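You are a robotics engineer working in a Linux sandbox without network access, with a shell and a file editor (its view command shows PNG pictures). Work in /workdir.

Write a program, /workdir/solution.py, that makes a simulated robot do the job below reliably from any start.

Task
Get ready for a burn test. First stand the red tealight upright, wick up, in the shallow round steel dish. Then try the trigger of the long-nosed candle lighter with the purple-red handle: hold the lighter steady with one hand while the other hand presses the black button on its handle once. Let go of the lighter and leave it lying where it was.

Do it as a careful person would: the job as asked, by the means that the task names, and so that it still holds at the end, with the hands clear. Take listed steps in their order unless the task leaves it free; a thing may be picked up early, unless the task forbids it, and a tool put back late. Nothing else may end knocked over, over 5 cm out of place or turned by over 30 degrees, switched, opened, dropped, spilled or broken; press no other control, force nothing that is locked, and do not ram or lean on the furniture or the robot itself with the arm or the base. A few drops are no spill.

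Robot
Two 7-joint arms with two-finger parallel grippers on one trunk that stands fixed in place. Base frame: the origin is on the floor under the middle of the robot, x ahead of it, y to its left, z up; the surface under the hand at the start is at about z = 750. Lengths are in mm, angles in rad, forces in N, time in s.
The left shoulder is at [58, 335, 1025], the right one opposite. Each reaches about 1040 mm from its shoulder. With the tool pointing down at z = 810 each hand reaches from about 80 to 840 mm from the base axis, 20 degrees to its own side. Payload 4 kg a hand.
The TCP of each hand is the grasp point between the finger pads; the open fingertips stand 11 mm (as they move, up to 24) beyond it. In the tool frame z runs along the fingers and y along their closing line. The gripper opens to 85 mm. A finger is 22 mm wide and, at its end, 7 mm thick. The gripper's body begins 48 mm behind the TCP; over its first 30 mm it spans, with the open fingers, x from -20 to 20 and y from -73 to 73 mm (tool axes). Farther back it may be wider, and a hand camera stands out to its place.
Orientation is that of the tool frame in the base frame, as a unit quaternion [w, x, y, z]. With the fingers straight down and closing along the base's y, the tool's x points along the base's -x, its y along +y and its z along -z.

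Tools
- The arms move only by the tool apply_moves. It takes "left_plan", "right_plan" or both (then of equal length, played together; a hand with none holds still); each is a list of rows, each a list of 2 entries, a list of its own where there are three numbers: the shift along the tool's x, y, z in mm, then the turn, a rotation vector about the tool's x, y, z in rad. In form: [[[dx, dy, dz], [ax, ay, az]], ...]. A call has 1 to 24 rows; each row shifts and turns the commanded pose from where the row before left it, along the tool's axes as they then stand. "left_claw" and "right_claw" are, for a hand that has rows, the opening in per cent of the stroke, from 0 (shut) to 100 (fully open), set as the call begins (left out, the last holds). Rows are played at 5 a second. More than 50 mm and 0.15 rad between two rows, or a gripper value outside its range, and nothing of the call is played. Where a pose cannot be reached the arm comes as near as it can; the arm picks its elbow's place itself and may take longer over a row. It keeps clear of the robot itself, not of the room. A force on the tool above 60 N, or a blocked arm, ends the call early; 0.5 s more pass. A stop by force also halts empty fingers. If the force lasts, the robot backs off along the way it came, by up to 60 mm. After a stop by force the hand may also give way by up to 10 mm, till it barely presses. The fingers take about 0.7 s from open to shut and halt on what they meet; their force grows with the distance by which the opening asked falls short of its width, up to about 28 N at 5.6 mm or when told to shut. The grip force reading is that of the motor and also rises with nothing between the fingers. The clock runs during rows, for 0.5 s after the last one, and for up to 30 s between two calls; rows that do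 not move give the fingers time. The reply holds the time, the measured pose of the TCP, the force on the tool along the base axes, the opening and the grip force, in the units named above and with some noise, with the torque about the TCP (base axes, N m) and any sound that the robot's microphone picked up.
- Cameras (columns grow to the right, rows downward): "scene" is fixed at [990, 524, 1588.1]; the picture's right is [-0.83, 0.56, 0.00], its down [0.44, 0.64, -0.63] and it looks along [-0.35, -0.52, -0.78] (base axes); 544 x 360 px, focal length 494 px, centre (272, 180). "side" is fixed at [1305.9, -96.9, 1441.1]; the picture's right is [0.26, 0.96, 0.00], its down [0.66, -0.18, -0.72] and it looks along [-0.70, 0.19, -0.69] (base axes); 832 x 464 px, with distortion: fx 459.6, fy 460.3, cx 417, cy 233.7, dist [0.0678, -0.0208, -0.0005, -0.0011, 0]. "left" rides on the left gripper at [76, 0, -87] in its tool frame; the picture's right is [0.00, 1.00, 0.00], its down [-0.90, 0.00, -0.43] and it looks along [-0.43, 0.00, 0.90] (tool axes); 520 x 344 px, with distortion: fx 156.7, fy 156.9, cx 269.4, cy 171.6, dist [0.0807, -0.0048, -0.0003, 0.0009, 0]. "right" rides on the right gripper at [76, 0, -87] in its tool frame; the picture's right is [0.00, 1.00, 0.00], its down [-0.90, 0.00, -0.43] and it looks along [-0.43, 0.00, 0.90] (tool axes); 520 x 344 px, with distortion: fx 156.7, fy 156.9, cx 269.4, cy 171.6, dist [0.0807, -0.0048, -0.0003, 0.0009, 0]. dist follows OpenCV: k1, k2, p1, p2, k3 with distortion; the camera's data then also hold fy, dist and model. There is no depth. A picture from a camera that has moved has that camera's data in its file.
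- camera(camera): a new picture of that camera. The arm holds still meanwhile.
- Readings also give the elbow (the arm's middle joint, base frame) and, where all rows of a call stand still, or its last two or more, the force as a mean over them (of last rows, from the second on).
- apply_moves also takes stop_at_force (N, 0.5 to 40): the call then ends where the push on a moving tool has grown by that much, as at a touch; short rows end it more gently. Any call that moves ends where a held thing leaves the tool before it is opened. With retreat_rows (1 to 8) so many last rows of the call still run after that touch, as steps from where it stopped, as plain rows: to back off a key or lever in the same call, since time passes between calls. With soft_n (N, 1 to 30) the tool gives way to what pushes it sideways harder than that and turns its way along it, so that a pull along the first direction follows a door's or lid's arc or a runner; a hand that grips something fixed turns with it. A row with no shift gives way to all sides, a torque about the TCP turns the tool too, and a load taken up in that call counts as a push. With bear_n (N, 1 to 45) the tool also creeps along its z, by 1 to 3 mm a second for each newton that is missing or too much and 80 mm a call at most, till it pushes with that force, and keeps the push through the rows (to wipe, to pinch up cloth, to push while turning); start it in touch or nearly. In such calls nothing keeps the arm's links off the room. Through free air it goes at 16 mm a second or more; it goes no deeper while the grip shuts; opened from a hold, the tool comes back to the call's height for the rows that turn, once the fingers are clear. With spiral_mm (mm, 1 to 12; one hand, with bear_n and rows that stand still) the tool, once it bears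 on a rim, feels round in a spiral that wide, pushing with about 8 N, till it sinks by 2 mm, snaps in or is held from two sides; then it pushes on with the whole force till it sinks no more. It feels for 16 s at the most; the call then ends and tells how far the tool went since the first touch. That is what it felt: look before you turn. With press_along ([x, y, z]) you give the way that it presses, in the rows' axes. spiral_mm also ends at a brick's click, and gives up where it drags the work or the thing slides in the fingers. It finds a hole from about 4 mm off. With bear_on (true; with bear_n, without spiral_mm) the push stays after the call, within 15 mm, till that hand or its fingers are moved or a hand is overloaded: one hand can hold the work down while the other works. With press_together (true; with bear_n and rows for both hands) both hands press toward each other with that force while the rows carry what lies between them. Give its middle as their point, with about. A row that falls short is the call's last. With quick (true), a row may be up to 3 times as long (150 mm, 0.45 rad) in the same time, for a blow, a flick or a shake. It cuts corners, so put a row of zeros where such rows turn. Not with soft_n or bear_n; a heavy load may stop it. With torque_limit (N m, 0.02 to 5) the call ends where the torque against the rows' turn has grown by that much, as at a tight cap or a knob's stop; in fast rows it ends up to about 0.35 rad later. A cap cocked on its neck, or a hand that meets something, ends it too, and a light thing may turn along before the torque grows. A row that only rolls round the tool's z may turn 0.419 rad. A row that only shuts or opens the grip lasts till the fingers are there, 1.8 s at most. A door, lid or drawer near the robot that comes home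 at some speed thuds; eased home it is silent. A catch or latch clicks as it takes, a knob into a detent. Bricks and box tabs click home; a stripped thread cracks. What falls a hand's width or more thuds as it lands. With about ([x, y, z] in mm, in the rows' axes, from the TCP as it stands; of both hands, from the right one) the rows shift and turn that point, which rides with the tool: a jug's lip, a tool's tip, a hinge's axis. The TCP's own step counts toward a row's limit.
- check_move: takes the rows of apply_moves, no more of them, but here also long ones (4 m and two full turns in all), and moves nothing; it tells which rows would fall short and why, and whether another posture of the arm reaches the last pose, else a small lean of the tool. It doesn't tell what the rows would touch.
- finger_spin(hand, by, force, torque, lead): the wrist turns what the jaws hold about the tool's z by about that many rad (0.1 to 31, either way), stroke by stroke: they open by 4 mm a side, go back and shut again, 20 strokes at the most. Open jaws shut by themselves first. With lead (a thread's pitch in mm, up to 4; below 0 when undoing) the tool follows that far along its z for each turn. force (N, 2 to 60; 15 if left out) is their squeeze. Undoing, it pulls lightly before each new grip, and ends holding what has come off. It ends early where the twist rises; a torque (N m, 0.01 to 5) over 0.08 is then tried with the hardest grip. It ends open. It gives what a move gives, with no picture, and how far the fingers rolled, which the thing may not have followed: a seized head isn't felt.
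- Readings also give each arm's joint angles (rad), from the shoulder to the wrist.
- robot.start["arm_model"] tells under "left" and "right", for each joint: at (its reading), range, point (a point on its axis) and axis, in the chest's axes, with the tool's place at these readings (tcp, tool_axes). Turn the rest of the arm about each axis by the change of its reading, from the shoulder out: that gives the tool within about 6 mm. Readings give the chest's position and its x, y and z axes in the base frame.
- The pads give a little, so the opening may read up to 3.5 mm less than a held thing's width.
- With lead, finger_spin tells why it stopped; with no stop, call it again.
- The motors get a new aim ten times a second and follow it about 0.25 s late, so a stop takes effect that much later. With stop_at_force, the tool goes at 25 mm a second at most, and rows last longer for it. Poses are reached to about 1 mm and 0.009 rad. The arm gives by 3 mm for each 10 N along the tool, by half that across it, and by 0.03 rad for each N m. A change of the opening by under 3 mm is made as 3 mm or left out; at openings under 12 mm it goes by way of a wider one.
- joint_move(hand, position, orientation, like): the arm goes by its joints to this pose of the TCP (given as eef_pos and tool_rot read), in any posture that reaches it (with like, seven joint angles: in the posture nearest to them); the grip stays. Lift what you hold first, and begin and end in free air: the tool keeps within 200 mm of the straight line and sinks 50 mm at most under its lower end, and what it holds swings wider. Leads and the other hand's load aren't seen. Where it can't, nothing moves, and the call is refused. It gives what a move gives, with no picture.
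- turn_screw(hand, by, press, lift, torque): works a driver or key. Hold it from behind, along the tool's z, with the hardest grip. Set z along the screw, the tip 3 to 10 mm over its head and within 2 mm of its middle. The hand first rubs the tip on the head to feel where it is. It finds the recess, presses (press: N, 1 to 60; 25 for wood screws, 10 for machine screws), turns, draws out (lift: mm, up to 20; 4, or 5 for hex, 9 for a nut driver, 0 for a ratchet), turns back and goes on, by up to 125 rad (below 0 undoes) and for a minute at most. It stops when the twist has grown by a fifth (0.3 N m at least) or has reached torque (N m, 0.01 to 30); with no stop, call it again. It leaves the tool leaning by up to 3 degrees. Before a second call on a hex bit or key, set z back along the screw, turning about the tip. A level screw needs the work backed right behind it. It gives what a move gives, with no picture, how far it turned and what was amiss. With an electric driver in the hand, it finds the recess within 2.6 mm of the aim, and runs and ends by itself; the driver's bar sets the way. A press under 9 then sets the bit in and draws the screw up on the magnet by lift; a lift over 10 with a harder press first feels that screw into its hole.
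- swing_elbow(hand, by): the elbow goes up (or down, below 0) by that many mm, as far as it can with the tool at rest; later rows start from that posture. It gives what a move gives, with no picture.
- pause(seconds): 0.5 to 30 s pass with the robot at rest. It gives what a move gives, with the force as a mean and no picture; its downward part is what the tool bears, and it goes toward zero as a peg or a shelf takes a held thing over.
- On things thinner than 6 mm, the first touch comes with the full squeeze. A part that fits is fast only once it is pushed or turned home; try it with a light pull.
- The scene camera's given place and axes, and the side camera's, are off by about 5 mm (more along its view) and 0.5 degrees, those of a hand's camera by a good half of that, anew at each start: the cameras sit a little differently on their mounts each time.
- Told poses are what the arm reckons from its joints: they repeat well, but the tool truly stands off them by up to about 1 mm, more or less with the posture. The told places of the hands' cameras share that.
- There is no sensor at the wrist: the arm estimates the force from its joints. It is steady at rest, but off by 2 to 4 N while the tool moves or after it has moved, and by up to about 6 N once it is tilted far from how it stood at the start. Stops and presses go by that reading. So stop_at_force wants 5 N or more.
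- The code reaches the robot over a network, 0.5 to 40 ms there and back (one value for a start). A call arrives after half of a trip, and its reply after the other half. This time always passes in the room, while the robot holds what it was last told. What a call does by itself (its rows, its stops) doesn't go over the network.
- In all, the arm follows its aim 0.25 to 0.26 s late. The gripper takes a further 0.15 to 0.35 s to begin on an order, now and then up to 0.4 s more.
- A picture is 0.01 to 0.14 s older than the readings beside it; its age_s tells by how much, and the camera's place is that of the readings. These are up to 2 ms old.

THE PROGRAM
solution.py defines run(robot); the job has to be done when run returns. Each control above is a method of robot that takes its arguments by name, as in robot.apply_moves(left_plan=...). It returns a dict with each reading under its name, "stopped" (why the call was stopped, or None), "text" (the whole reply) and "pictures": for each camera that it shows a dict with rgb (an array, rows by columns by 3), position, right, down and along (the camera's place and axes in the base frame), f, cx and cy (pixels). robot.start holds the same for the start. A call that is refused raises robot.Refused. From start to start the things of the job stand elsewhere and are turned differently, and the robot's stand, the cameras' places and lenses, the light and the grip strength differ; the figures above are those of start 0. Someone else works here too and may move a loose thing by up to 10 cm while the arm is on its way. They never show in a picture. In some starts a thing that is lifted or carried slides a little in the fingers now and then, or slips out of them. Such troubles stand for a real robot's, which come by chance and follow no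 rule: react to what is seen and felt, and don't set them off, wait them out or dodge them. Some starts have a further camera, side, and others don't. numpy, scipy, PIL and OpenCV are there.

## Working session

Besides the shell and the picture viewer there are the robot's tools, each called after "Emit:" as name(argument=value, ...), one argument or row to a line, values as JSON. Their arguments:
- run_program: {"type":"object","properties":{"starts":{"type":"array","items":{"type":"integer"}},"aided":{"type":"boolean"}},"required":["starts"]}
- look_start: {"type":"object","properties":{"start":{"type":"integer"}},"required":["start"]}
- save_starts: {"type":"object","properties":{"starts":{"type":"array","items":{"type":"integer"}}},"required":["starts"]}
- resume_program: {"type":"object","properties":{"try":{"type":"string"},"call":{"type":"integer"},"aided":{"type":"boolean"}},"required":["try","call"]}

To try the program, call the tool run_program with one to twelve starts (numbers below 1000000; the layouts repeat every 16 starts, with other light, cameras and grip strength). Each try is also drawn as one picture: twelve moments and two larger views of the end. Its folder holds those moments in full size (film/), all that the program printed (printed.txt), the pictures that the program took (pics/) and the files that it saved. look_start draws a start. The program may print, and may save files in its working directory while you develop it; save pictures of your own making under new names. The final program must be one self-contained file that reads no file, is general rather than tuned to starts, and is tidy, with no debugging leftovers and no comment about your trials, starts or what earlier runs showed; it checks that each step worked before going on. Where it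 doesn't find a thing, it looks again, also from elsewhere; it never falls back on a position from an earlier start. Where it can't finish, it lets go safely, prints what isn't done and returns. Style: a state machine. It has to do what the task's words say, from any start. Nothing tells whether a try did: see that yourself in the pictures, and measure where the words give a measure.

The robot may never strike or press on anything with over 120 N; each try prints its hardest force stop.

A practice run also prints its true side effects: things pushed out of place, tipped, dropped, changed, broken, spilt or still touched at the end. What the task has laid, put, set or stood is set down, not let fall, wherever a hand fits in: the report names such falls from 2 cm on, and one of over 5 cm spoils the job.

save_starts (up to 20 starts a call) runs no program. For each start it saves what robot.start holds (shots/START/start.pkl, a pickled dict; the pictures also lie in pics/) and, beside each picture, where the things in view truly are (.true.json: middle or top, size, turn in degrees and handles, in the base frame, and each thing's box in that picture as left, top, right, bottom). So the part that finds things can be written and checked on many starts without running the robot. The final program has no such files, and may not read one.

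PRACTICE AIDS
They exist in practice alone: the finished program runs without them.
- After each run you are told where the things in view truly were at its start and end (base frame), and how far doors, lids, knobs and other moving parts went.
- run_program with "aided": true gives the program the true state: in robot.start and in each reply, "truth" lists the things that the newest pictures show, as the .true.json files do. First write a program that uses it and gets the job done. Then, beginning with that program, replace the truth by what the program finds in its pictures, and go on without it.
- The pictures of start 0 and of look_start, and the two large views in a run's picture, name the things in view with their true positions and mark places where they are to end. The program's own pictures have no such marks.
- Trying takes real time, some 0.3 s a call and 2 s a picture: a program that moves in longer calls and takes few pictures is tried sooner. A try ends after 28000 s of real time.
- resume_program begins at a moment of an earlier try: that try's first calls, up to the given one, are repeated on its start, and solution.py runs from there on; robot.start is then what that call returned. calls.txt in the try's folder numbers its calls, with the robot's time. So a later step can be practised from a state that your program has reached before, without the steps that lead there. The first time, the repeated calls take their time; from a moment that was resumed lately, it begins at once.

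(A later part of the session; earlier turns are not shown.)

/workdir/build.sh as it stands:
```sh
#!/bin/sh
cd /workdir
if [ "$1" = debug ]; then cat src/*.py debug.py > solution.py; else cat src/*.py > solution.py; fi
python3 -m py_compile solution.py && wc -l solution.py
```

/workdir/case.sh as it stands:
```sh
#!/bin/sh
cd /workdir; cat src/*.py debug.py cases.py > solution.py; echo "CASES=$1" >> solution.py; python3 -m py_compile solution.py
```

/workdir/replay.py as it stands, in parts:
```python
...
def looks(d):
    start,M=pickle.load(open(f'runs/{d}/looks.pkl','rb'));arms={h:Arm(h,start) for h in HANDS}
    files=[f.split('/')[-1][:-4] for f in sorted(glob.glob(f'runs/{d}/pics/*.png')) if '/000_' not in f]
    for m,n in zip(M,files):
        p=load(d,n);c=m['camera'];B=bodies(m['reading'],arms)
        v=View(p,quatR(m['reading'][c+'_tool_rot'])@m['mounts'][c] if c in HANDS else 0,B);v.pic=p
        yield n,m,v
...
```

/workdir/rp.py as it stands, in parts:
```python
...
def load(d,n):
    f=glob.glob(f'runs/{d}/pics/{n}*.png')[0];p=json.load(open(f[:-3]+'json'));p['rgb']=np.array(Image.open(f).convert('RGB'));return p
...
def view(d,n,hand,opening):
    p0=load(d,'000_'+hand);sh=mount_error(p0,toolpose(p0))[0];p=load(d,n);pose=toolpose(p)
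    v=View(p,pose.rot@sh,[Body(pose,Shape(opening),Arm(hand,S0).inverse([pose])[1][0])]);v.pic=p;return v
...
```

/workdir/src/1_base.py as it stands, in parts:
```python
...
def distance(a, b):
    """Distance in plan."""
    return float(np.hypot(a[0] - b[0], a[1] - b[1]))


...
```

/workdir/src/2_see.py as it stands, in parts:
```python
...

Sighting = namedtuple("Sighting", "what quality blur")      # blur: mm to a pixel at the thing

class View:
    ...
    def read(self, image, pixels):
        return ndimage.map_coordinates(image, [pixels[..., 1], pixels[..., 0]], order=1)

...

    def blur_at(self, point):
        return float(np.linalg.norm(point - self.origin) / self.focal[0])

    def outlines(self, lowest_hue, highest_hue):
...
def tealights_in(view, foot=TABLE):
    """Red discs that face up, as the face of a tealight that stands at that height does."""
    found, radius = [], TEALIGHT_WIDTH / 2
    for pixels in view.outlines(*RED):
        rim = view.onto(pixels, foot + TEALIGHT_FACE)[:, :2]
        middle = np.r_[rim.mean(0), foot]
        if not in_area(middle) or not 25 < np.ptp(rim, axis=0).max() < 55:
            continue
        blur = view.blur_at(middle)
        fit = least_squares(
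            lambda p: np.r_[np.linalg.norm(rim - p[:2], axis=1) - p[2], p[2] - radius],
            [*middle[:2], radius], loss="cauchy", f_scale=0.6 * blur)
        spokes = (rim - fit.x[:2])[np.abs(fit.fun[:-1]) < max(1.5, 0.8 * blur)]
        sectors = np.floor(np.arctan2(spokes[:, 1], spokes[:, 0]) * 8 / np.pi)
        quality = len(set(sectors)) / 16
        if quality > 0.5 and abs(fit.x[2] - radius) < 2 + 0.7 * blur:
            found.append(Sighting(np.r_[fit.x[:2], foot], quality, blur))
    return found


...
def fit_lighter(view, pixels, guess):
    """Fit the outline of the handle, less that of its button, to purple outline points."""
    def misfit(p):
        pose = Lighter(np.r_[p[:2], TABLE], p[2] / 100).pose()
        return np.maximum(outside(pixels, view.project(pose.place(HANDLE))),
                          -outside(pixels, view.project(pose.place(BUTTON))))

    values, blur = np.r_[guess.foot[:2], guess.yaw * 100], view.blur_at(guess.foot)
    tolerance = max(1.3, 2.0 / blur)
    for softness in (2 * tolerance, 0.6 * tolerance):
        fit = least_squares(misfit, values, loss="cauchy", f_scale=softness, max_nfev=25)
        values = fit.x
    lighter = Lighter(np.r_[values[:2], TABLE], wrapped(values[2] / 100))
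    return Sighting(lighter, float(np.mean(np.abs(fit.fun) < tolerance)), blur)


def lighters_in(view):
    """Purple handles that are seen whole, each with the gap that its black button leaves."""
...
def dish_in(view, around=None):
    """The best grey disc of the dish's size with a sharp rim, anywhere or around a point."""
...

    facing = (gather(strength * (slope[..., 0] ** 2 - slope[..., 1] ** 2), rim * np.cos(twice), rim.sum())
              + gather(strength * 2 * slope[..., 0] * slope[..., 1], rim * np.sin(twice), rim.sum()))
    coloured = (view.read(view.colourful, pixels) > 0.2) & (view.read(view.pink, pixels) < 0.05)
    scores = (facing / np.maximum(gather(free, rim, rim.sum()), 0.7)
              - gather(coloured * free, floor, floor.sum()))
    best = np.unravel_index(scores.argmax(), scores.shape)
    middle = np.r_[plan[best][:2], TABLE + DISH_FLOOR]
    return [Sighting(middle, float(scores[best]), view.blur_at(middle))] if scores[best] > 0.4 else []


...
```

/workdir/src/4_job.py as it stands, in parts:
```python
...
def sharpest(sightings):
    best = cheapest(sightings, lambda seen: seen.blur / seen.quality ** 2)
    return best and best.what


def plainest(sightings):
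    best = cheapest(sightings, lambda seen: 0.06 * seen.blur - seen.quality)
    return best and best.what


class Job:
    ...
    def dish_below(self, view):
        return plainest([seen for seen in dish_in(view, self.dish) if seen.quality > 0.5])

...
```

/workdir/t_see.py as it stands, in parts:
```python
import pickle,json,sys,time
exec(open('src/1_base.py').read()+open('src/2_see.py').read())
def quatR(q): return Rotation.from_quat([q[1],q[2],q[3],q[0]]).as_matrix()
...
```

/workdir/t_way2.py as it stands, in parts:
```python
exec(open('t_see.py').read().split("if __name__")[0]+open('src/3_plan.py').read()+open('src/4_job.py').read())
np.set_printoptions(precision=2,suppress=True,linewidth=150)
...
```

Emit:
run_program(
  starts=[21,26,31,35],
  aided=true,
)

```text
start 21: the program ran to its end; ended at 207 s after 93 calls; force stops 0; side effects: none; picture: runs/015_start21/film.png
truly, at the start (base frame, mm): tealight middle [716.0, 107.0, 757.0], turned 106.0 degrees; burn dish top [751.0, -197.0, 754.0], turned -12.0 degrees; candle lighter middle [719.0, -28.0, 763.0], turned -34.0 degrees; lighter button middle [705.0, -18.0, 779.0], slid to -0.0 (shut 0.0, open 3.0); spent tealight cup middle [797.0, 80.0, 757.0], turned -90.0 degrees
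truly, at the end (base frame, mm): tealight middle [756.0, -198.0, 761.0], turned 67.0 degrees; burn dish top [751.0, -197.0, 754.0], turned -12.0 degrees; candle lighter middle [719.0, -28.0, 763.0], turned -34.0 degrees; lighter button middle [705.0, -19.0, 779.0], slid to -0.0 (shut 0.0, open 3.0); steel test dish middle [751.0, -197.0, 757.0], turned -12.0 degrees; open box left side flap middle [887.0, 397.0, 755.0], turned to 7.0 degrees (shut 90.0, open 0.0); open box left corner flap middle [918.0, 281.0, 786.0], turned to 2.0 degrees (shut 90.0, open 0.0); bottom blank locking flap middle [901.0, -295.0, 751.0], turned to -0.0 degrees (shut 90.0, open 0.0); third blank locking flap middle [905.0, -295.0, 755.0], turned to -0.0 degrees (shut 90.0, open 0.0); second blank locking flap middle [903.0, -291.0, 753.0], turned to -0.0 degrees (shut 90.0, open 0.0); top blank locking flap middle [907.0, -293.0, 757.0], turned to -0.0 degrees (shut 90.0, open 0.0)
truly, parts that move: lighter button slides from 0 (shut) to 3 (open) mm: -0 at the start, -0 to 3 on the way, -0 at the end; open box left corner flap turns from 90 (shut) to 0 (open) degrees: 2 at the start, 2 to 2 on the way, 2 at the end; open box left side flap turns from 90 (shut) to 0 (open) degrees: 7 at the start, 7 to 7 on the way, 7 at the end; bottom blank locking flap turns from 90 (shut) to 0 (open) degrees: -0 at the start, -0 to -0 on the way, -0 at the end; third blank locking flap turns from 90 (shut) to 0 (open) degrees: -0 at the start, -0 to -0 on the way, -0 at the end; second blank locking flap turns from 90 (shut) to 0 (open) degrees: -0 at the start, -0 to -0 on the way, -0 at the end; top blank locking flap turns from 90 (shut) to 0 (open) degrees: -0 at the start, -0 to -0 on the way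, -0 at the end; bottom blank rim fold turns from 90 (shut) to 0 (open) degrees: -0 at the start, -0 to -0 on the way, -0 at the end
layout 5 rim(50)
dropped {'name': 'tealight', 'centre': [747.0, -156.0, 768.0], 'size': [38.0, 38.0, 15.0], 'yaw': 84.0, 'tilt': 23, 'foot_top_z': [753.0, 784.0]}
CARRY_TEALIGHT: forced drop
Done.

start 26: the program ran to its end; ended at 198 s after 87 calls; force stops 0; side effects: none; picture: runs/015_start26/film.png
truly, at the start (base frame, mm): tealight middle [666.0, 241.0, 757.0], turned 99.0 degrees; burn dish top [804.0, -79.0, 754.0], turned 171.0 degrees; candle lighter middle [663.0, 81.0, 763.0], turned -41.0 degrees; lighter button middle [651.0, 92.0, 779.0], slid to -0.0 (shut 0.0, open 3.0); steel test dish middle [804.0, -79.0, 757.0], turned 171.0 degrees; spent tealight cup middle [830.0, 83.0, 757.0], turned -90.0 degrees
truly, at the end (base frame, mm): tealight middle [803.0, -82.0, 761.0], turned 54.0 degrees; burn dish top [803.0, -76.0, 754.0], turned 171.0 degrees; candle lighter middle [663.0, 81.0, 763.0], turned -40.0 degrees; lighter button middle [651.0, 92.0, 779.0], slid to -0.0 (shut 0.0, open 3.0); open box left side flap middle [887.0, 347.0, 755.0], turned to 7.0 degrees (shut 90.0, open 0.0); bottom blank locking flap middle [901.0, -345.0, 751.0], turned to -0.0 degrees (shut 90.0, open 0.0); second blank locking flap middle [903.0, -341.0, 753.0], turned to -0.0 degrees (shut 90.0, open 0.0); third blank locking flap middle [905.0, -345.0, 755.0], turned to -0.0 degrees (shut 90.0, open 0.0); top blank locking flap middle [907.0, -343.0, 757.0], turned to -0.0 degrees (shut 90.0, open 0.0); open box left corner flap middle [918.0, 231.0, 786.0], turned to 2.0 degrees (shut 90.0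, open 0.0)
truly, parts that move: lighter button slides from 0 (shut) to 3 (open) mm: -0 at the start, -0 to 3 on the way, -0 at the end; open box left side flap turns from 90 (shut) to 0 (open) degrees: 7 at the start, 7 to 7 on the way, 7 at the end; open box left corner flap turns from 90 (shut) to 0 (open) degrees: 2 at the start, 2 to 2 on the way, 2 at the end; bottom blank locking flap turns from 90 (shut) to 0 (open) degrees: -0 at the start, -0 to -0 on the way, -0 at the end; second blank locking flap turns from 90 (shut) to 0 (open) degrees: -0 at the start, -0 to -0 on the way, -0 at the end; third blank locking flap turns from 90 (shut) to 0 (open) degrees: -0 at the start, -0 to -0 on the way, -0 at the end; top blank locking flap turns from 90 (shut) to 0 (open) degrees: -0 at the start, -0 to -0 on the way, -0 at the end; bottom blank left front corner flap turns from 90 (shut) to 0 (open) degrees: 0 at the start, 0 to 0 on the way, 0 at the end
layout 10 rim(60)
dropped {'name': 'tealight', 'centre': [782.0, -20.0, 766.0], 'size': [38.0, 38.0, 15.0], 'yaw': 70.0, 'tilt': 32, 'foot_top_z': [746.0, 786.0]}
CARRY_TEALIGHT: forced drop
Done.

start 31: the program ran to its end; ended at 303 s after 149 calls; force stops 0; side effects: none; picture: runs/015_start31/film.png
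truly, at the start (base frame, mm): tealight middle [668.0, 77.0, 757.0], turned -29.0 degrees; burn dish top [892.0, -54.0, 754.0], turned -74.0 degrees; candle lighter middle [708.0, -203.0, 763.0], turned 11.0 degrees; lighter button middle [691.0, -206.0, 779.0], slid to -0.0 (shut 0.0, open 3.0); second blank locking flap middle [903.0, -341.0, 753.0], turned to -0.0 degrees (shut 90.0, open 0.0); bottom blank locking flap middle [901.0, -345.0, 751.0], turned to -0.0 degrees (shut 90.0, open 0.0); third blank locking flap middle [905.0, -345.0, 755.0], turned to -0.0 degrees (shut 90.0, open 0.0); top blank locking flap middle [907.0, -343.0, 757.0], turned to -0.0 degrees (shut 90.0, open 0.0)
truly, at the end (base frame, mm): tealight middle [889.0, -50.0, 761.0], turned -7.0 degrees; burn dish top [890.0, -51.0, 754.0], turned -74.0 degrees; candle lighter middle [709.0, -202.0, 763.0], turned 11.0 degrees; lighter button middle [692.0, -205.0, 779.0], slid to -0.0 (shut 0.0, open 3.0); open box left side flap middle [887.0, 346.0, 755.0], turned to 7.0 degrees (shut 90.0, open 0.0); bottom blank locking flap middle [901.0, -345.0, 751.0], turned to -0.0 degrees (shut 90.0, open 0.0); second blank locking flap middle [903.0, -341.0, 753.0], turned to -0.0 degrees (shut 90.0, open 0.0); third blank locking flap middle [905.0, -345.0, 755.0], turned to -0.0 degrees (shut 90.0, open 0.0); top blank locking flap middle [907.0, -343.0, 757.0], turned to -0.0 degrees (shut 90.0, open 0.0)
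truly, parts that move: lighter button slides from 0 (shut) to 3 (open) mm: -0 at the start, -0 to 3 on the way, -0 at the end; second blank locking flap turns from 90 (shut) to 0 (open) degrees: -0 at the start, -0 to -0 on the way, -0 at the end; bottom blank locking flap turns from 90 (shut) to 0 (open) degrees: -0 at the start, -0 to -0 on the way, -0 at the end; third blank locking flap turns from 90 (shut) to 0 (open) degrees: -0 at the start, -0 to -0 on the way, -0 at the end; top blank locking flap turns from 90 (shut) to 0 (open) degrees: -0 at the start, -0 to -0 on the way, -0 at the end; open box left side flap turns from 90 (shut) to 0 (open) degrees: 7 at the start, 7 to 7 on the way, 7 at the end; open box left corner flap turns from 90 (shut) to 0 (open) degrees: 2 at the start, 2 to 2 on the way, 2 at the end; top blank rim fold turns from 90 (shut) to 0 (open) degrees: -0 at the start, -0 to -0 on the way, -0 at the end
layout 15 rim(55)
dropped {'name': 'tealight', 'centre': [839.0, -24.0, 767.0], 'size': [38.0, 38.0, 15.0], 'yaw': 7.0, 'tilt': 37, 'foot_top_z': [745.0, 789.0]}
CARRY_TEALIGHT: forced drop
STAND_TEALIGHT: the hand does not hold the thing
Done.

start 35: the program ran to its end; ended at 238 s after 101 calls; force stops 0; side effects: none; picture: runs/015_start35/film.png
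truly, at the start (base frame, mm): tealight middle [683.0, 66.0, 757.0], turned 134.0 degrees; burn dish top [981.0, -138.0, 754.0], turned 55.0 degrees; candle lighter middle [737.0, 151.0, 763.0], turned -19.0 degrees; lighter button middle [721.0, 157.0, 779.0], slid to -0.0 (shut 0.0, open 3.0)
truly, at the end (base frame, mm): tealight middle [987.0, -128.0, 761.0], turned 102.0 degrees; burn dish top [983.0, -140.0, 754.0], turned 54.0 degrees; candle lighter middle [737.0, 152.0, 763.0], turned -18.0 degrees; lighter button middle [721.0, 157.0, 779.0], slid to -0.0 (shut 0.0, open 3.0)
truly, parts that move: lighter button slides from 0 (shut) to 3 (open) mm: -0 at the start, -0 to 3 on the way, -0 at the end; second blank locking flap turns from 90 (shut) to 0 (open) degrees: -0 at the start, -0 to -0 on the way, -0 at the end; bottom blank locking flap turns from 90 (shut) to 0 (open) degrees: -0 at the start, -0 to -0 on the way, -0 at the end; third blank locking flap turns from 90 (shut) to 0 (open) degrees: -0 at the start, -0 to -0 on the way, -0 at the end; top blank locking flap turns from 90 (shut) to 0 (open) degrees: -0 at the start, -0 to -0 on the way, -0 at the end; open box left corner flap turns from 90 (shut) to 0 (open) degrees: 2 at the start, 2 to 2 on the way, 2 at the end; bottom blank left front corner flap turns from 90 (shut) to 0 (open) degrees: 0 at the start, 0 to 0 on the way, 0 at the end; second blank left front corner flap turns from 90 (shut) to 0 (open) degrees: 0 at the start, 0 to 0 on the way, 0 at the end
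layout 3 rim(42)
dropped {'name': 'tealight', 'centre': [949.0, -118.0, 767.0], 'size': [38.0, 38.0, 15.0], 'yaw': 123.0, 'tilt': 19, 'foot_top_z': [752.0, 782.0]}
CARRY_TEALIGHT: forced drop
Done.
```

```bash
cd /workdir && cat > lg.sh <<'EOF'
#!/bin/sh
# lg.sh run from to
sed -n "/^$2/,/^$3/p" runs/$1/log.txt | grep -v "^   cam" | sed -E 's/ q \[[^]]*\]//; s/\{.(left|right)_claw.: ([0-9]+)[.0-9]*\}/claw \2/; s/stop_at_force/saf/' | cut -c1-170 | awk '/^(PARK|SURVEY|RECOVER)/{skip=1} /^(REACH|GRIP|CARRY|STAND|CHECK|SHIFT|PRESS|RELEASE|SEARCH)/{skip=0} { if(!skip || $0 !~ /^   mv/) print }' | uniq
EOF
chmod +x lg.sh; ./lg.sh 015_start31 CARRY REACH_LIGHTER | head -90; echo; ./lg.sh 015_start35 CARRY REACH_LIGHTER | head -50
```

```text
CARRY_TEALIGHT
   mv 86.4 r 11 {} [895.7, -62.3, 801.8] F [-0.25, -0.91, 0.4] op 38.4   
  => STAND_TEALIGHT 0.3s  T[-66.87  33.01] D[12. -5.] L[ 5.4  -3.46] 0.5 ('right', array([0.82, 0.8 , 0.  , 0.  ]))  
STAND_TEALIGHT
   mv 88.2 r 4 {} [895.9, -61.7, 791.9] F [-0.22, -1.3, 0.56] op 37.9   
   mv 91.0 r 11 {'saf': 6} [896.0, -63.1, 778.9] F [-0.66, -0.44, 1.68] op 34.3 stopped in row 11 (right hand): the held thing left the tool; the commanded pose is now th
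  !!  Setback('the hand does not hold the thing')  T[-65.87  35.01] D[12. -5.] L[ 5.4  -3.46] 0.5
RECOVER
PARK
  => SURVEY 0.8s  T[-71.87  40.01] D[12. -5.] L[ 5.4  -3.46] 0.5   
SURVEY
  => REACH_TEALIGHT 0.8s  T[ 4.12 -5.15] D[6. 1.] L[ 5.63 -3.68] 0.2   
REACH_TEALIGHT
   mv 109.6 r 20 {} [684.6, -334.8, 983.4] F [0.1, 0.1, 0.6] op 54.5   
   mv 114.1 r 20 {} [799.5, -235.1, 907.5] F [0.4, 0.1, 1.1] op 54.5   
   mv 118.8 r 20 {} [861.5, -70.3, 848.5] F [0.15, 1.34, 1.3] op 54.5   
  => GRIP_TEALIGHT 1.0s  T[-0.62 -0.24] D[6. 1.] L[ 5.63 -3.68] 0.2 ('right', array([0.05, 0.8 , 0.  , 0.  ]))  
GRIP_TEALIGHT
   mv 123.1 r 19 {'saf': 8.0} [899.0, -62.9, 780.2] F [0.32, 0.61, 0.49] op 54.5   
   mv 124.3 r 3 {'saf': 8.0} [899.1, -62.8, 780.5] F [0.26, 0.55, 0.47] op 54.5   
   mv 125.4 r 1 claw 40 [900.0, -62.5, 781.5] F [0.63, 0.58, 1.36] op 36.5   
  => CARRY_TEALIGHT 0.1s  T[-0.07 -0.54] D[6. 1.] L[ 5.63 -3.68] 0.2   
CARRY_TEALIGHT
   mv 127.6 r 7 {} [887.0, -50.4, 801.3] F [0.15, 0.84, 0.76] op 36.5   
  => STAND_TEALIGHT 0.3s  T[ 13.93 -12.54] D[6. 1.] L[ 5.63 -3.68] 0.2 ('right', array([0.08, 0.8 , 0.  , 0.  ]))  
STAND_TEALIGHT
   mv 129.0 r 4 {} [882.1, -50.8, 792.1] F [0.49, 0.45, 1.31] op 36.5   
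   mv 131.7 r 11 {'saf': 6} [882.3, -50.7, 781.3] F [-0.62, 0.12, 3.88] op 36.5   
   mv 132.8 r 1 claw 63 [881.7, -50.9, 779.3] F [0.06, 0.08, 3.04] op 54.0   
   mv 135.3 r 10 {} [838.2, -54.0, 851.3] F [1.15, 1.66, 1.23] op 54.0   
  => CHECK_TEALIGHT 0.1s  T[1. 0.] D[0. 1.] L[ 5.63 -3.68] 0.2   
CHECK_TEALIGHT
  => PARK 0.1s  T[-0.59  0.76] D[0. 1.] L[ 5.63 -3.68] 0.2   
PARK
  => SURVEY 0.9s  T[-0.59  0.76] D[0. 1.] L[ 5.63 -3.68] 0.2   
SURVEY
  => REACH_LIGHTER 0.7s  T[ 4.02 -4.49] D[6. 1.] L[ 5.46 -3.29] 0.7   
REACH_LIGHTER

CARRY_TEALIGHT
   mv 120.0 r 8 {} [978.8, -129.9, 801.5] F [-1.14, -1.22, -0.1] op 39.7   
  => STAND_TEALIGHT 0.3s  T[-35.35   9.8 ] D[ 5. 13.] L[11.47  6.73] 0.2 ('right', array([0.22, 0.9 , 0.  , 0.  ]))  
STAND_TEALIGHT
   mv 121.8 r 4 {} [978.1, -130.1, 790.3] F [-1.15, -1.11, 0.24] op 39.7   
   mv 124.4 r 10 {'saf': 6} [978.2, -130.4, 780.0] F [-1.5, -1.05, 2.08] op 39.7   
   mv 125.5 r 1 claw 65 [978.6, -130.2, 779.0] F [-1.06, -1.0, 0.69] op 56.1   
   mv 128.0 r 10 {} [932.3, -140.7, 846.1] F [-0.24, -1.13, 0.22] op 56.1   
  => CHECK_TEALIGHT 0.4s  T[2. 0.] D[ 6. 12.] L[11.47  6.73] 0.2   
CHECK_TEALIGHT
  => PARK 0.1s  T[0.45 0.63] D[ 6. 12.] L[11.47  6.73] 0.2   
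PARK
  => SURVEY 0.8s  T[0.45 0.63] D[ 6. 12.] L[11.47  6.73] 0.2   
SURVEY
  => REACH_LIGHTER 0.7s  T[5.74 6.58] D[9. 9.] L[11.3   6.74] 0.1   
REACH_LIGHTER
```

```bash
cd /workdir && ./build.sh >/dev/null; python3 replay.py survey,stand,check 015_start35 015_start31 2>&1 | cut -c1-150; cat pm.py
```

```text
start35 008_scene survey  T(10.9 q1.00) L(10.9 1 q0.98) D(9.4 q0.66)
start35 009_right survey  T(2.3 q1.00) L(2.3 1 q0.97) D(2.2 q0.43)
start35 010_left survey  T(2.2 q1.00) L(1.5 1 q1.00) D(22.6 q0.60)
start35 011_side survey  T(13.7 q1.00) L(13.3 0 q0.90) D(14.9 q0.73)
start35 047_scene survey  T(10.3 q0.62) L(11.1 1 q0.98) D(9.4 q0.62)
start35 048_right survey  T(14.6 q0.81) L(2.5 0 q0.97) D(17.9 q0.45)
start35 049_left survey  L(1.5 1 q1.00) D(24.8 q0.64)
start35 050_side survey  T(5.0 q0.62) L(13.3 0 q0.93) D(12.8 q0.69)
start35 061_right stand_tealight  D(1.4 q0.49)
start35 062_scene stand_tealight  D(7.6 q0.71)
start35 063_left stand_tealight  D(24.0 q0.61)
start35 064_side stand_tealight  D(12.7 q0.84)
start35 070_right check_tealight  T(0.8 q1.00) D(2.0 q0.75)
start35 074_scene survey  T(8.7 q1.00) L(11.3 1 q0.97) D(9.5 q0.68)
start35 075_right survey  T(6.1 q1.00) L(2.4 1 q0.98) D(4.2 q0.50)
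start35 076_left survey  L(1.4 1 q1.00) D(25.5 q0.64)
start35 077_side survey  T(8.7 q1.00) L(13.2 0 q0.90) D(12.7 q0.74)
start35 124_scene survey  T(8.6 q1.00) L(10.7 0 q0.97) D(9.5 q0.68)
start35 125_right survey  T(6.0 q1.00) L(2.6 -0 q0.98) D(4.2 q0.53)
start35 126_left survey  L(2.1 0 q0.98) D(23.4 q0.64)
start35 127_side survey  T(8.7 q1.00) L(13.3 -0 q0.90) D(12.7 q0.74)
start31 009_scene survey  T(5.0 q0.94) L(6.6 0 q0.98) D(4.1 q0.60)
start31 010_right survey  T(4.4 q1.00) L(1.9 -1 q0.94) D(2.2 q0.54)
start31 011_left survey  T(3.7 q1.00) L(4.8 1 q0.98) D(8.1 q0.41)
start31 012_side survey  T(6.0 q1.00) L(4.4 0 q0.95) D(7.1 q0.67)
start31 036_scene survey  L(6.4 1 q0.97) D(7.3 q0.48)
start31 037_right survey  T(10.5 q0.69) L(2.2 -1 q0.97) D(2.2 q0.48)
start31 038_left survey  L(4.9 1 q0.93)
start31 039_side survey  L(4.5 0 q0.94) D(10.2 q0.58)
start31 051_right stand_tealight  D(1.0 q0.42)
start31 052_scene stand_tealight  D(4.1 q0.78)
start31 053_left stand_tealight  D(8.1 q0.59)
start31 054_side stand_tealight  D(6.1 q0.71)
start31 063_scene survey  T(6.6 q1.00) L(6.7 0 q0.98) D(6.3 q0.64)
start31 064_right survey  T(5.3 q1.00) L(2.3 -0 q1.00) D(3.2 q0.64)
start31 065_left survey  T(6.7 q1.00) L(4.8 1 q0.93) D(6.1 q0.42)
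start31 066_side survey  T(5.0 q1.00) L(4.5 0 q0.95) D(6.1 q0.69)
start31 079_right stand_tealight  D(1.0 q0.50)
start31 085_right check_tealight  T(1.0 q1.00) D(1.0 q0.81)
start31 091_scene survey  T(6.0 q1.00) L(6.4 1 q0.98) D(6.3 q0.66)
start31 092_right survey  T(6.1 q1.00) L(1.9 -1 q0.94) D(3.2 q0.61)
start31 093_left survey  T(6.5 q1.00) L(5.0 1 q0.95) D(9.1 q0.41)
start31 094_side survey  T(5.9 q1.00) L(4.3 0 q0.96) D(6.1 q0.68)
start31 112_scene survey  T(6.0 q1.00) L(6.8 1 q0.93) D(6.3 q0.66)
start31 113_right survey  T(7.0 q1.00) L(3.1 1 q0.83) D(3.2 q0.59)
start31 114_left survey  T(6.4 q1.00) L(5.8 0 q0.93) D(6.1 q0.41)
start31 115_side survey  T(5.9 q1.00) L(3.7 0 q1.00) D(6.1 q0.68)
start31 157_scene survey  T(5.9 q1.00) L(7.7 1 q0.94) D(6.3 q0.66)
start31 158_right survey  T(6.8 q1.00) L(2.4 1 q0.82) D(3.2 q0.59)
start31 159_left survey  T(6.4 q1.00) L(5.4 -0 q0.93) D(9.1 q0.42)
start31 160_side survey  T(5.9 q1.00) L(4.2 -0 q1.00) D(6.1 q0.68)
start31 177_scene survey  T(5.9 q1.00) L(6.8 -0 q0.97) D(6.3 q0.66)
start31 178_right survey  T(6.5 q1.00) L(2.4 -1 q0.97) D(3.2 q0.61)
start31 179_left survey  T(6.2 q1.00) L(5.0 0 q0.97) D(9.1 q0.43)
start31 180_side survey  T(5.9 q1.00) L(4.1 -0 q0.95) D(6.1 q0.68)
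import sys,numpy as np,cv2
from PIL import Image
d=sys.argv[1];ims=[]
import glob
for n in sys.argv[2:]:
    f=glob.glob(f'runs/{d}/pics/{n}*.png')[0];im=np.array(Image.open(f).convert('RGB'))
    im=cv2.resize(im,(780,516),interpolation=cv2.INTER_CUBIC);cv2.putText(im,f.split('/')[-1],(5,20),0,0.7,(255,255,0),2);ims.append(im)
if len(ims)%2: ims.append(ims[0]*0)
Image.fromarray(np.vstack([np.hstack(ims[k:k+2]) for k in range(0,len(ims),2)])).save('v/a.png')
```

```bash
cd /workdir && python3 pm.py 015_start35 061 063 070 048
```

```text
(no output)
```

View /workdir/v/a.png

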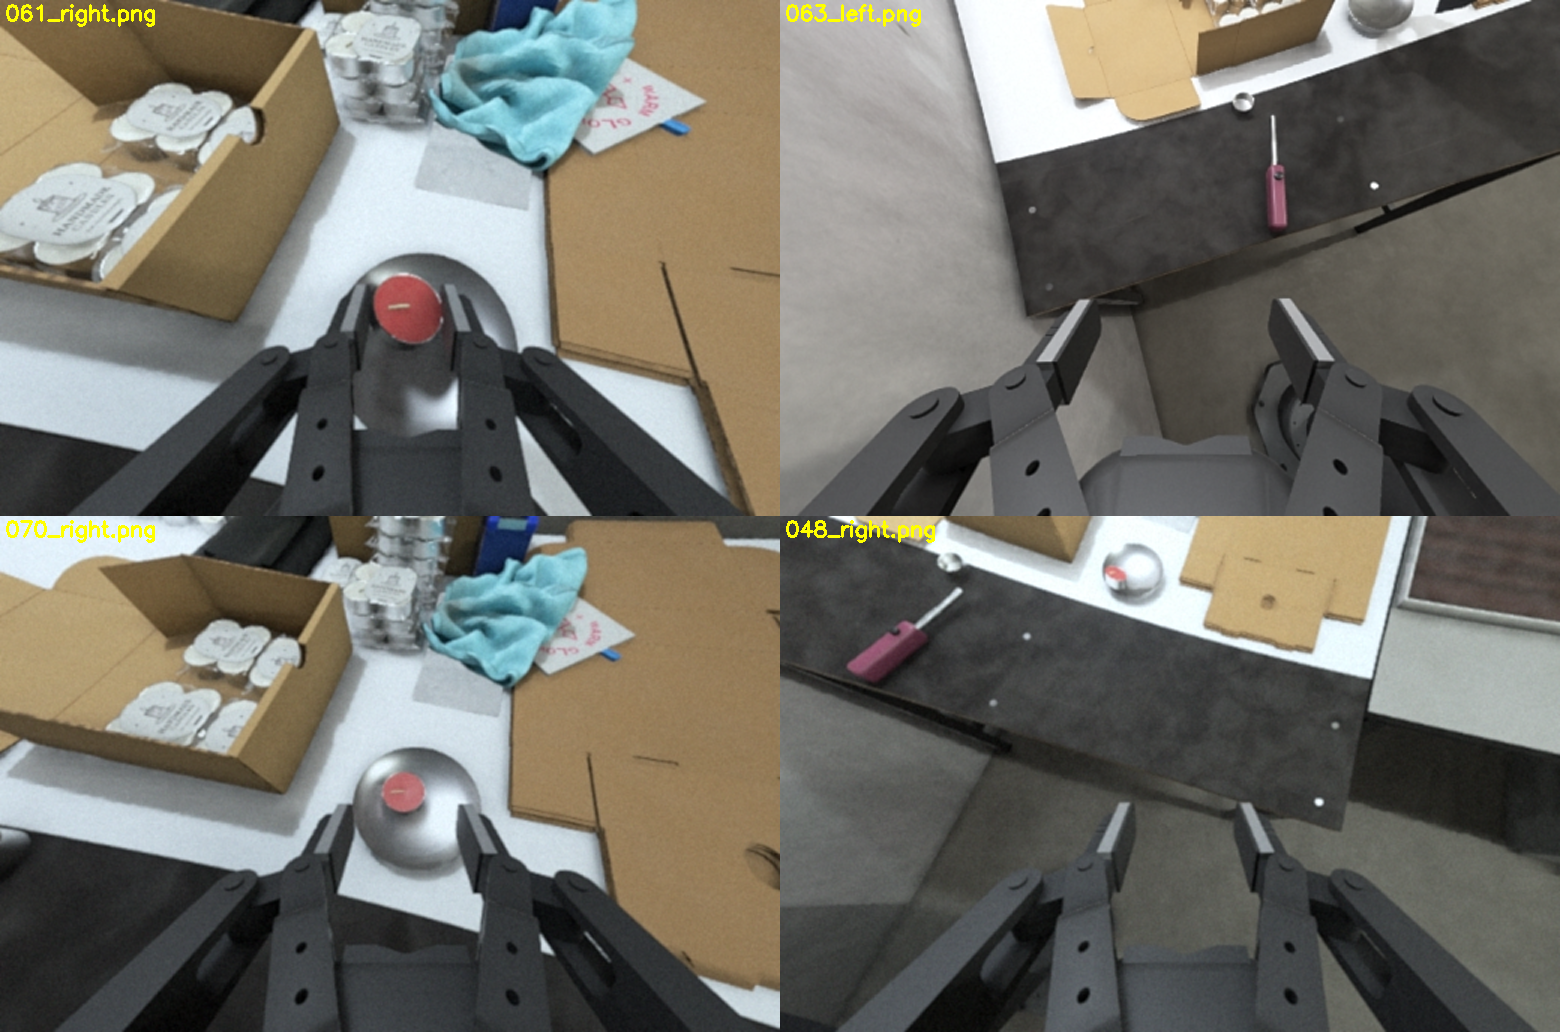

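```bash
cd /workdir && cat > t_surv.py <<'EOF'
exec(open('replay.py').read().split("if __name__=='__main__':\n  for")[0])
import os
from multiprocessing import Pool
def one(d):
    out=[];cur=[]
    for n,m,v in looks(d):
        if m['state']!='survey': continue
        if m['camera']=='scene' and cur: out.append(cur);cur=[]
        T=m['truth'];r=[]
        for tag,fs,tr in (('T',tealights_in(v),T['tealight']['centre']),('L',lighters_in(v),T['lighter button']['centre']),('D',dish_in(v),T['burn dish']['top'])):
            for f in fs:
                p=f.what.foot if tag=='L' else f.what
                r.append((tag,m['camera'],distance(p,tr),f.quality,f.blur,np.linalg.norm(p-v.origin)))
        cur+=r
    return d,out+[cur]
ds=[d for d in sorted(os.listdir('runs')) if os.path.exists(f'runs/{d}/looks.pkl') and d>='006' and d[:3] not in('008','009','010','013','014')]
R=Pool(4).map(one,ds);pickle.dump(R,open('surv.pkl','wb'))
EOF
time python3 t_surv.py; python3 - <<'EOF'
import pickle,numpy as np
R=pickle.load(open('/workdir/surv.pkl','rb'))
for cams in (('scene','left','right','side'),('scene','left','right')):
  for tag in 'TLD':
    for name,c in (('blur/q2',lambda s:s[4]/s[3]**2),('away/q2',lambda s:s[5]/s[3]**2),('away/q4',lambda s:s[5]/s[3]**4),('.06blur-q',lambda s:.06*s[4]-s[3]),('-q',lambda s:-s[3])):
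        e=[];miss=0
        for d,S in R:
            for s in S:
                x=[a for a in s if a[0]==tag and a[1] in cams]
                if x: e.append(min(x,key=c)[2])
                else: miss+=1
        print(len(cams),tag,name,len(e),'miss',miss,np.round(np.percentile(e,[50,90,100]),1))
EOF
```

```text
4 T blur/q2 80 miss 0 [ 5.9  9.3 13.7]
4 T away/q2 80 miss 0 [ 3.5  7.3 14.6]
4 T away/q4 80 miss 0 [ 3.5  7.5 14.6]
4 T .06blur-q 80 miss 0 [ 5.9  9.4 14.6]
4 T -q 80 miss 0 [ 7.  12.6 20. ]
4 L blur/q2 80 miss 0 [ 4.6  8.5 13.3]
4 L away/q2 80 miss 0 [3.4 4.3 6.2]
4 L away/q4 80 miss 0 [3.4 4.6 5.8]
4 L .06blur-q 80 miss 0 [ 4.7  8.5 13.3]
4 L -q 80 miss 0 [3.7 6.7 8.7]
4 D blur/q2 80 miss 0 [ 7.1 12.7 21.3]
4 D away/q2 80 miss 0 [ 4.2  9.4 20.6]
4 D away/q4 80 miss 0 [ 4.7  9.4 20. ]
4 D .06blur-q 80 miss 0 [ 6.9 11.4 14.9]
4 D -q 80 miss 0 [ 7.6 12.7 20. ]
3 T blur/q2 80 miss 0 [ 7.8 12.6 20. ]
3 T away/q2 80 miss 0 [ 3.5  7.3 14.6]
3 T away/q4 80 miss 0 [ 3.5  7.5 14.6]
3 T .06blur-q 80 miss 0 [ 6.8 12.6 20. ]
3 T -q 80 miss 0 [ 7.  12.6 20. ]
3 L blur/q2 80 miss 0 [ 5.4 12.1 21. ]
3 L away/q2 80 miss 0 [3.4 4.3 6.2]
3 L away/q4 80 miss 0 [3.4 4.4 5.8]
3 L .06blur-q 80 miss 0 [ 5.  11.3 21. ]
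3 L -q 80 miss 0 [3.5 6.6 9.9]
3 D blur/q2 80 miss 0 [ 8.5 11.4 20. ]
3 D away/q2 80 miss 0 [ 4.2  9.4 25.5]
3 D away/q4 80 miss 0 [ 4.2  9.4 24.8]
3 D .06blur-q 80 miss 0 [ 8.5 11.4 20. ]
3 D -q 80 miss 0 [ 7.6 11.4 24.8]
real	0m32.634s
user	1m0.972s
sys	0m0.879s
```

```bash
cd /workdir && python3 - <<'EOF'
import pickle,numpy as np
R=pickle.load(open('/workdir/surv.pkl','rb'))
for cams in (('scene','left','right','side'),('scene','left','right')):
    for w in (2e4,1e4,8000,5000):
        e=[min([a for a in s if a[0]=='D' and a[1] in cams],key=lambda s:s[5]/w-s[3])[2] for d,S in R for s in S]
        print(len(cams),w,np.round(np.percentile(e,[50,90,97,100]),1))
D=[a for d,S in R for s in S for a in s if a[0]=='D']
print([ (a[1],round(a[2]),round(a[3],2)) for a in D if a[2]>26])
p='src/2_see.py';s=open(p).read()
s=s.replace('''Sighting = namedtuple("Sighting", "what quality blur")      # blur: mm to a pixel at the thing''','''Sighting = namedtuple("Sighting", "what quality away")      # away: from the camera''')
s=s.replace('''    def blur_at(self, point):
        return float(np.linalg.norm(point - self.origin) / self.focal[0])
''','''    def away(self, point):
        return float(np.linalg.norm(point - self.origin))

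    def blur_at(self, point):
        """The size of a pixel at that point."""
        return self.away(point) / self.focal[0]
''')
s=s.replace("Sighting(np.r_[fit.x[:2], foot], quality, blur)","Sighting(np.r_[fit.x[:2], foot], quality, view.away(middle))")
s=s.replace('''    values, blur = np.r_[guess.foot[:2], guess.yaw * 100], view.blur_at(guess.foot)
    tolerance = max(1.3, 2.0 / blur)''','''    values = np.r_[guess.foot[:2], guess.yaw * 100]
    tolerance = max(1.3, 2.0 / view.blur_at(guess.foot))''')
s=s.replace("< tolerance)), blur)","< tolerance)), view.away(lighter.foot))")
s=s.replace("float(scores[best]), view.blur_at(middle))","float(scores[best]), view.away(middle))")
open(p,'w').write(s)
p='src/4_job.py';s=open(p).read()
s=s.replace("seen.blur / seen.quality ** 2","seen.away / seen.quality ** 2").replace("0.06 * seen.blur - seen.quality","seen.away / 10000 - seen.quality")
s=s.replace('''        return plainest([seen for seen in dish_in(view, self.dish) if seen.quality > 0.5])''','''        """The fingers hide much of the rim, so a faint sighting counts where the dish is expected."""
        return plainest([seen for seen in dish_in(view, self.dish)
                         if seen.quality > 0.5 or distance(seen.what, self.dish) < 25])''')
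open(p,'w').write(s)
EOF
grep -n "blur" src/*.py t_see.py | cut -c1-140; ./case.sh "{5:'onlighter(-40,16)',2:'onlighter(70,8)',12:'dishoff(60,-70);lighteroff(40,70,0.5)',7:'blind();dishoff(-50,80)'}"
```

```text
4 20000.0 [ 7.6 11.5 14.3 20. ]
4 10000.0 [ 6.3 11.4 13.1 20. ]
4 8000 [ 6.1  9.4 12.8 20. ]
4 5000 [ 5.1  9.4 12.8 20. ]
3 20000.0 [ 7.6 11.4 17.6 24.8]
3 10000.0 [ 6.3 10.4 17.6 24.8]
3 8000 [ 5.8  9.4 16.4 24.8]
3 5000 [ 5.1  9.4 16.4 24.8]
[('left', 28, 0.51), ('left', 28, 0.51), ('left', 28, 0.5), ('left', 28, 0.51), ('left', 28, 0.5), ('left', 28, 0.51)]
src/2_see.py:86:    def blur_at(self, point):
src/2_see.py:146:        blur = view.blur_at(middle)
src/2_see.py:149:            [*middle[:2], radius], loss="cauchy", f_scale=0.6 * blur)
src/2_see.py:150:        spokes = (rim - fit.x[:2])[np.abs(fit.fun[:-1]) < max(1.5, 0.8 * blur)]
src/2_see.py:153:        if quality > 0.5 and abs(fit.x[2] - radius) < 2 + 0.7 * blur:
src/2_see.py:178:    tolerance = max(1.3, 2.0 / view.blur_at(guess.foot))
```

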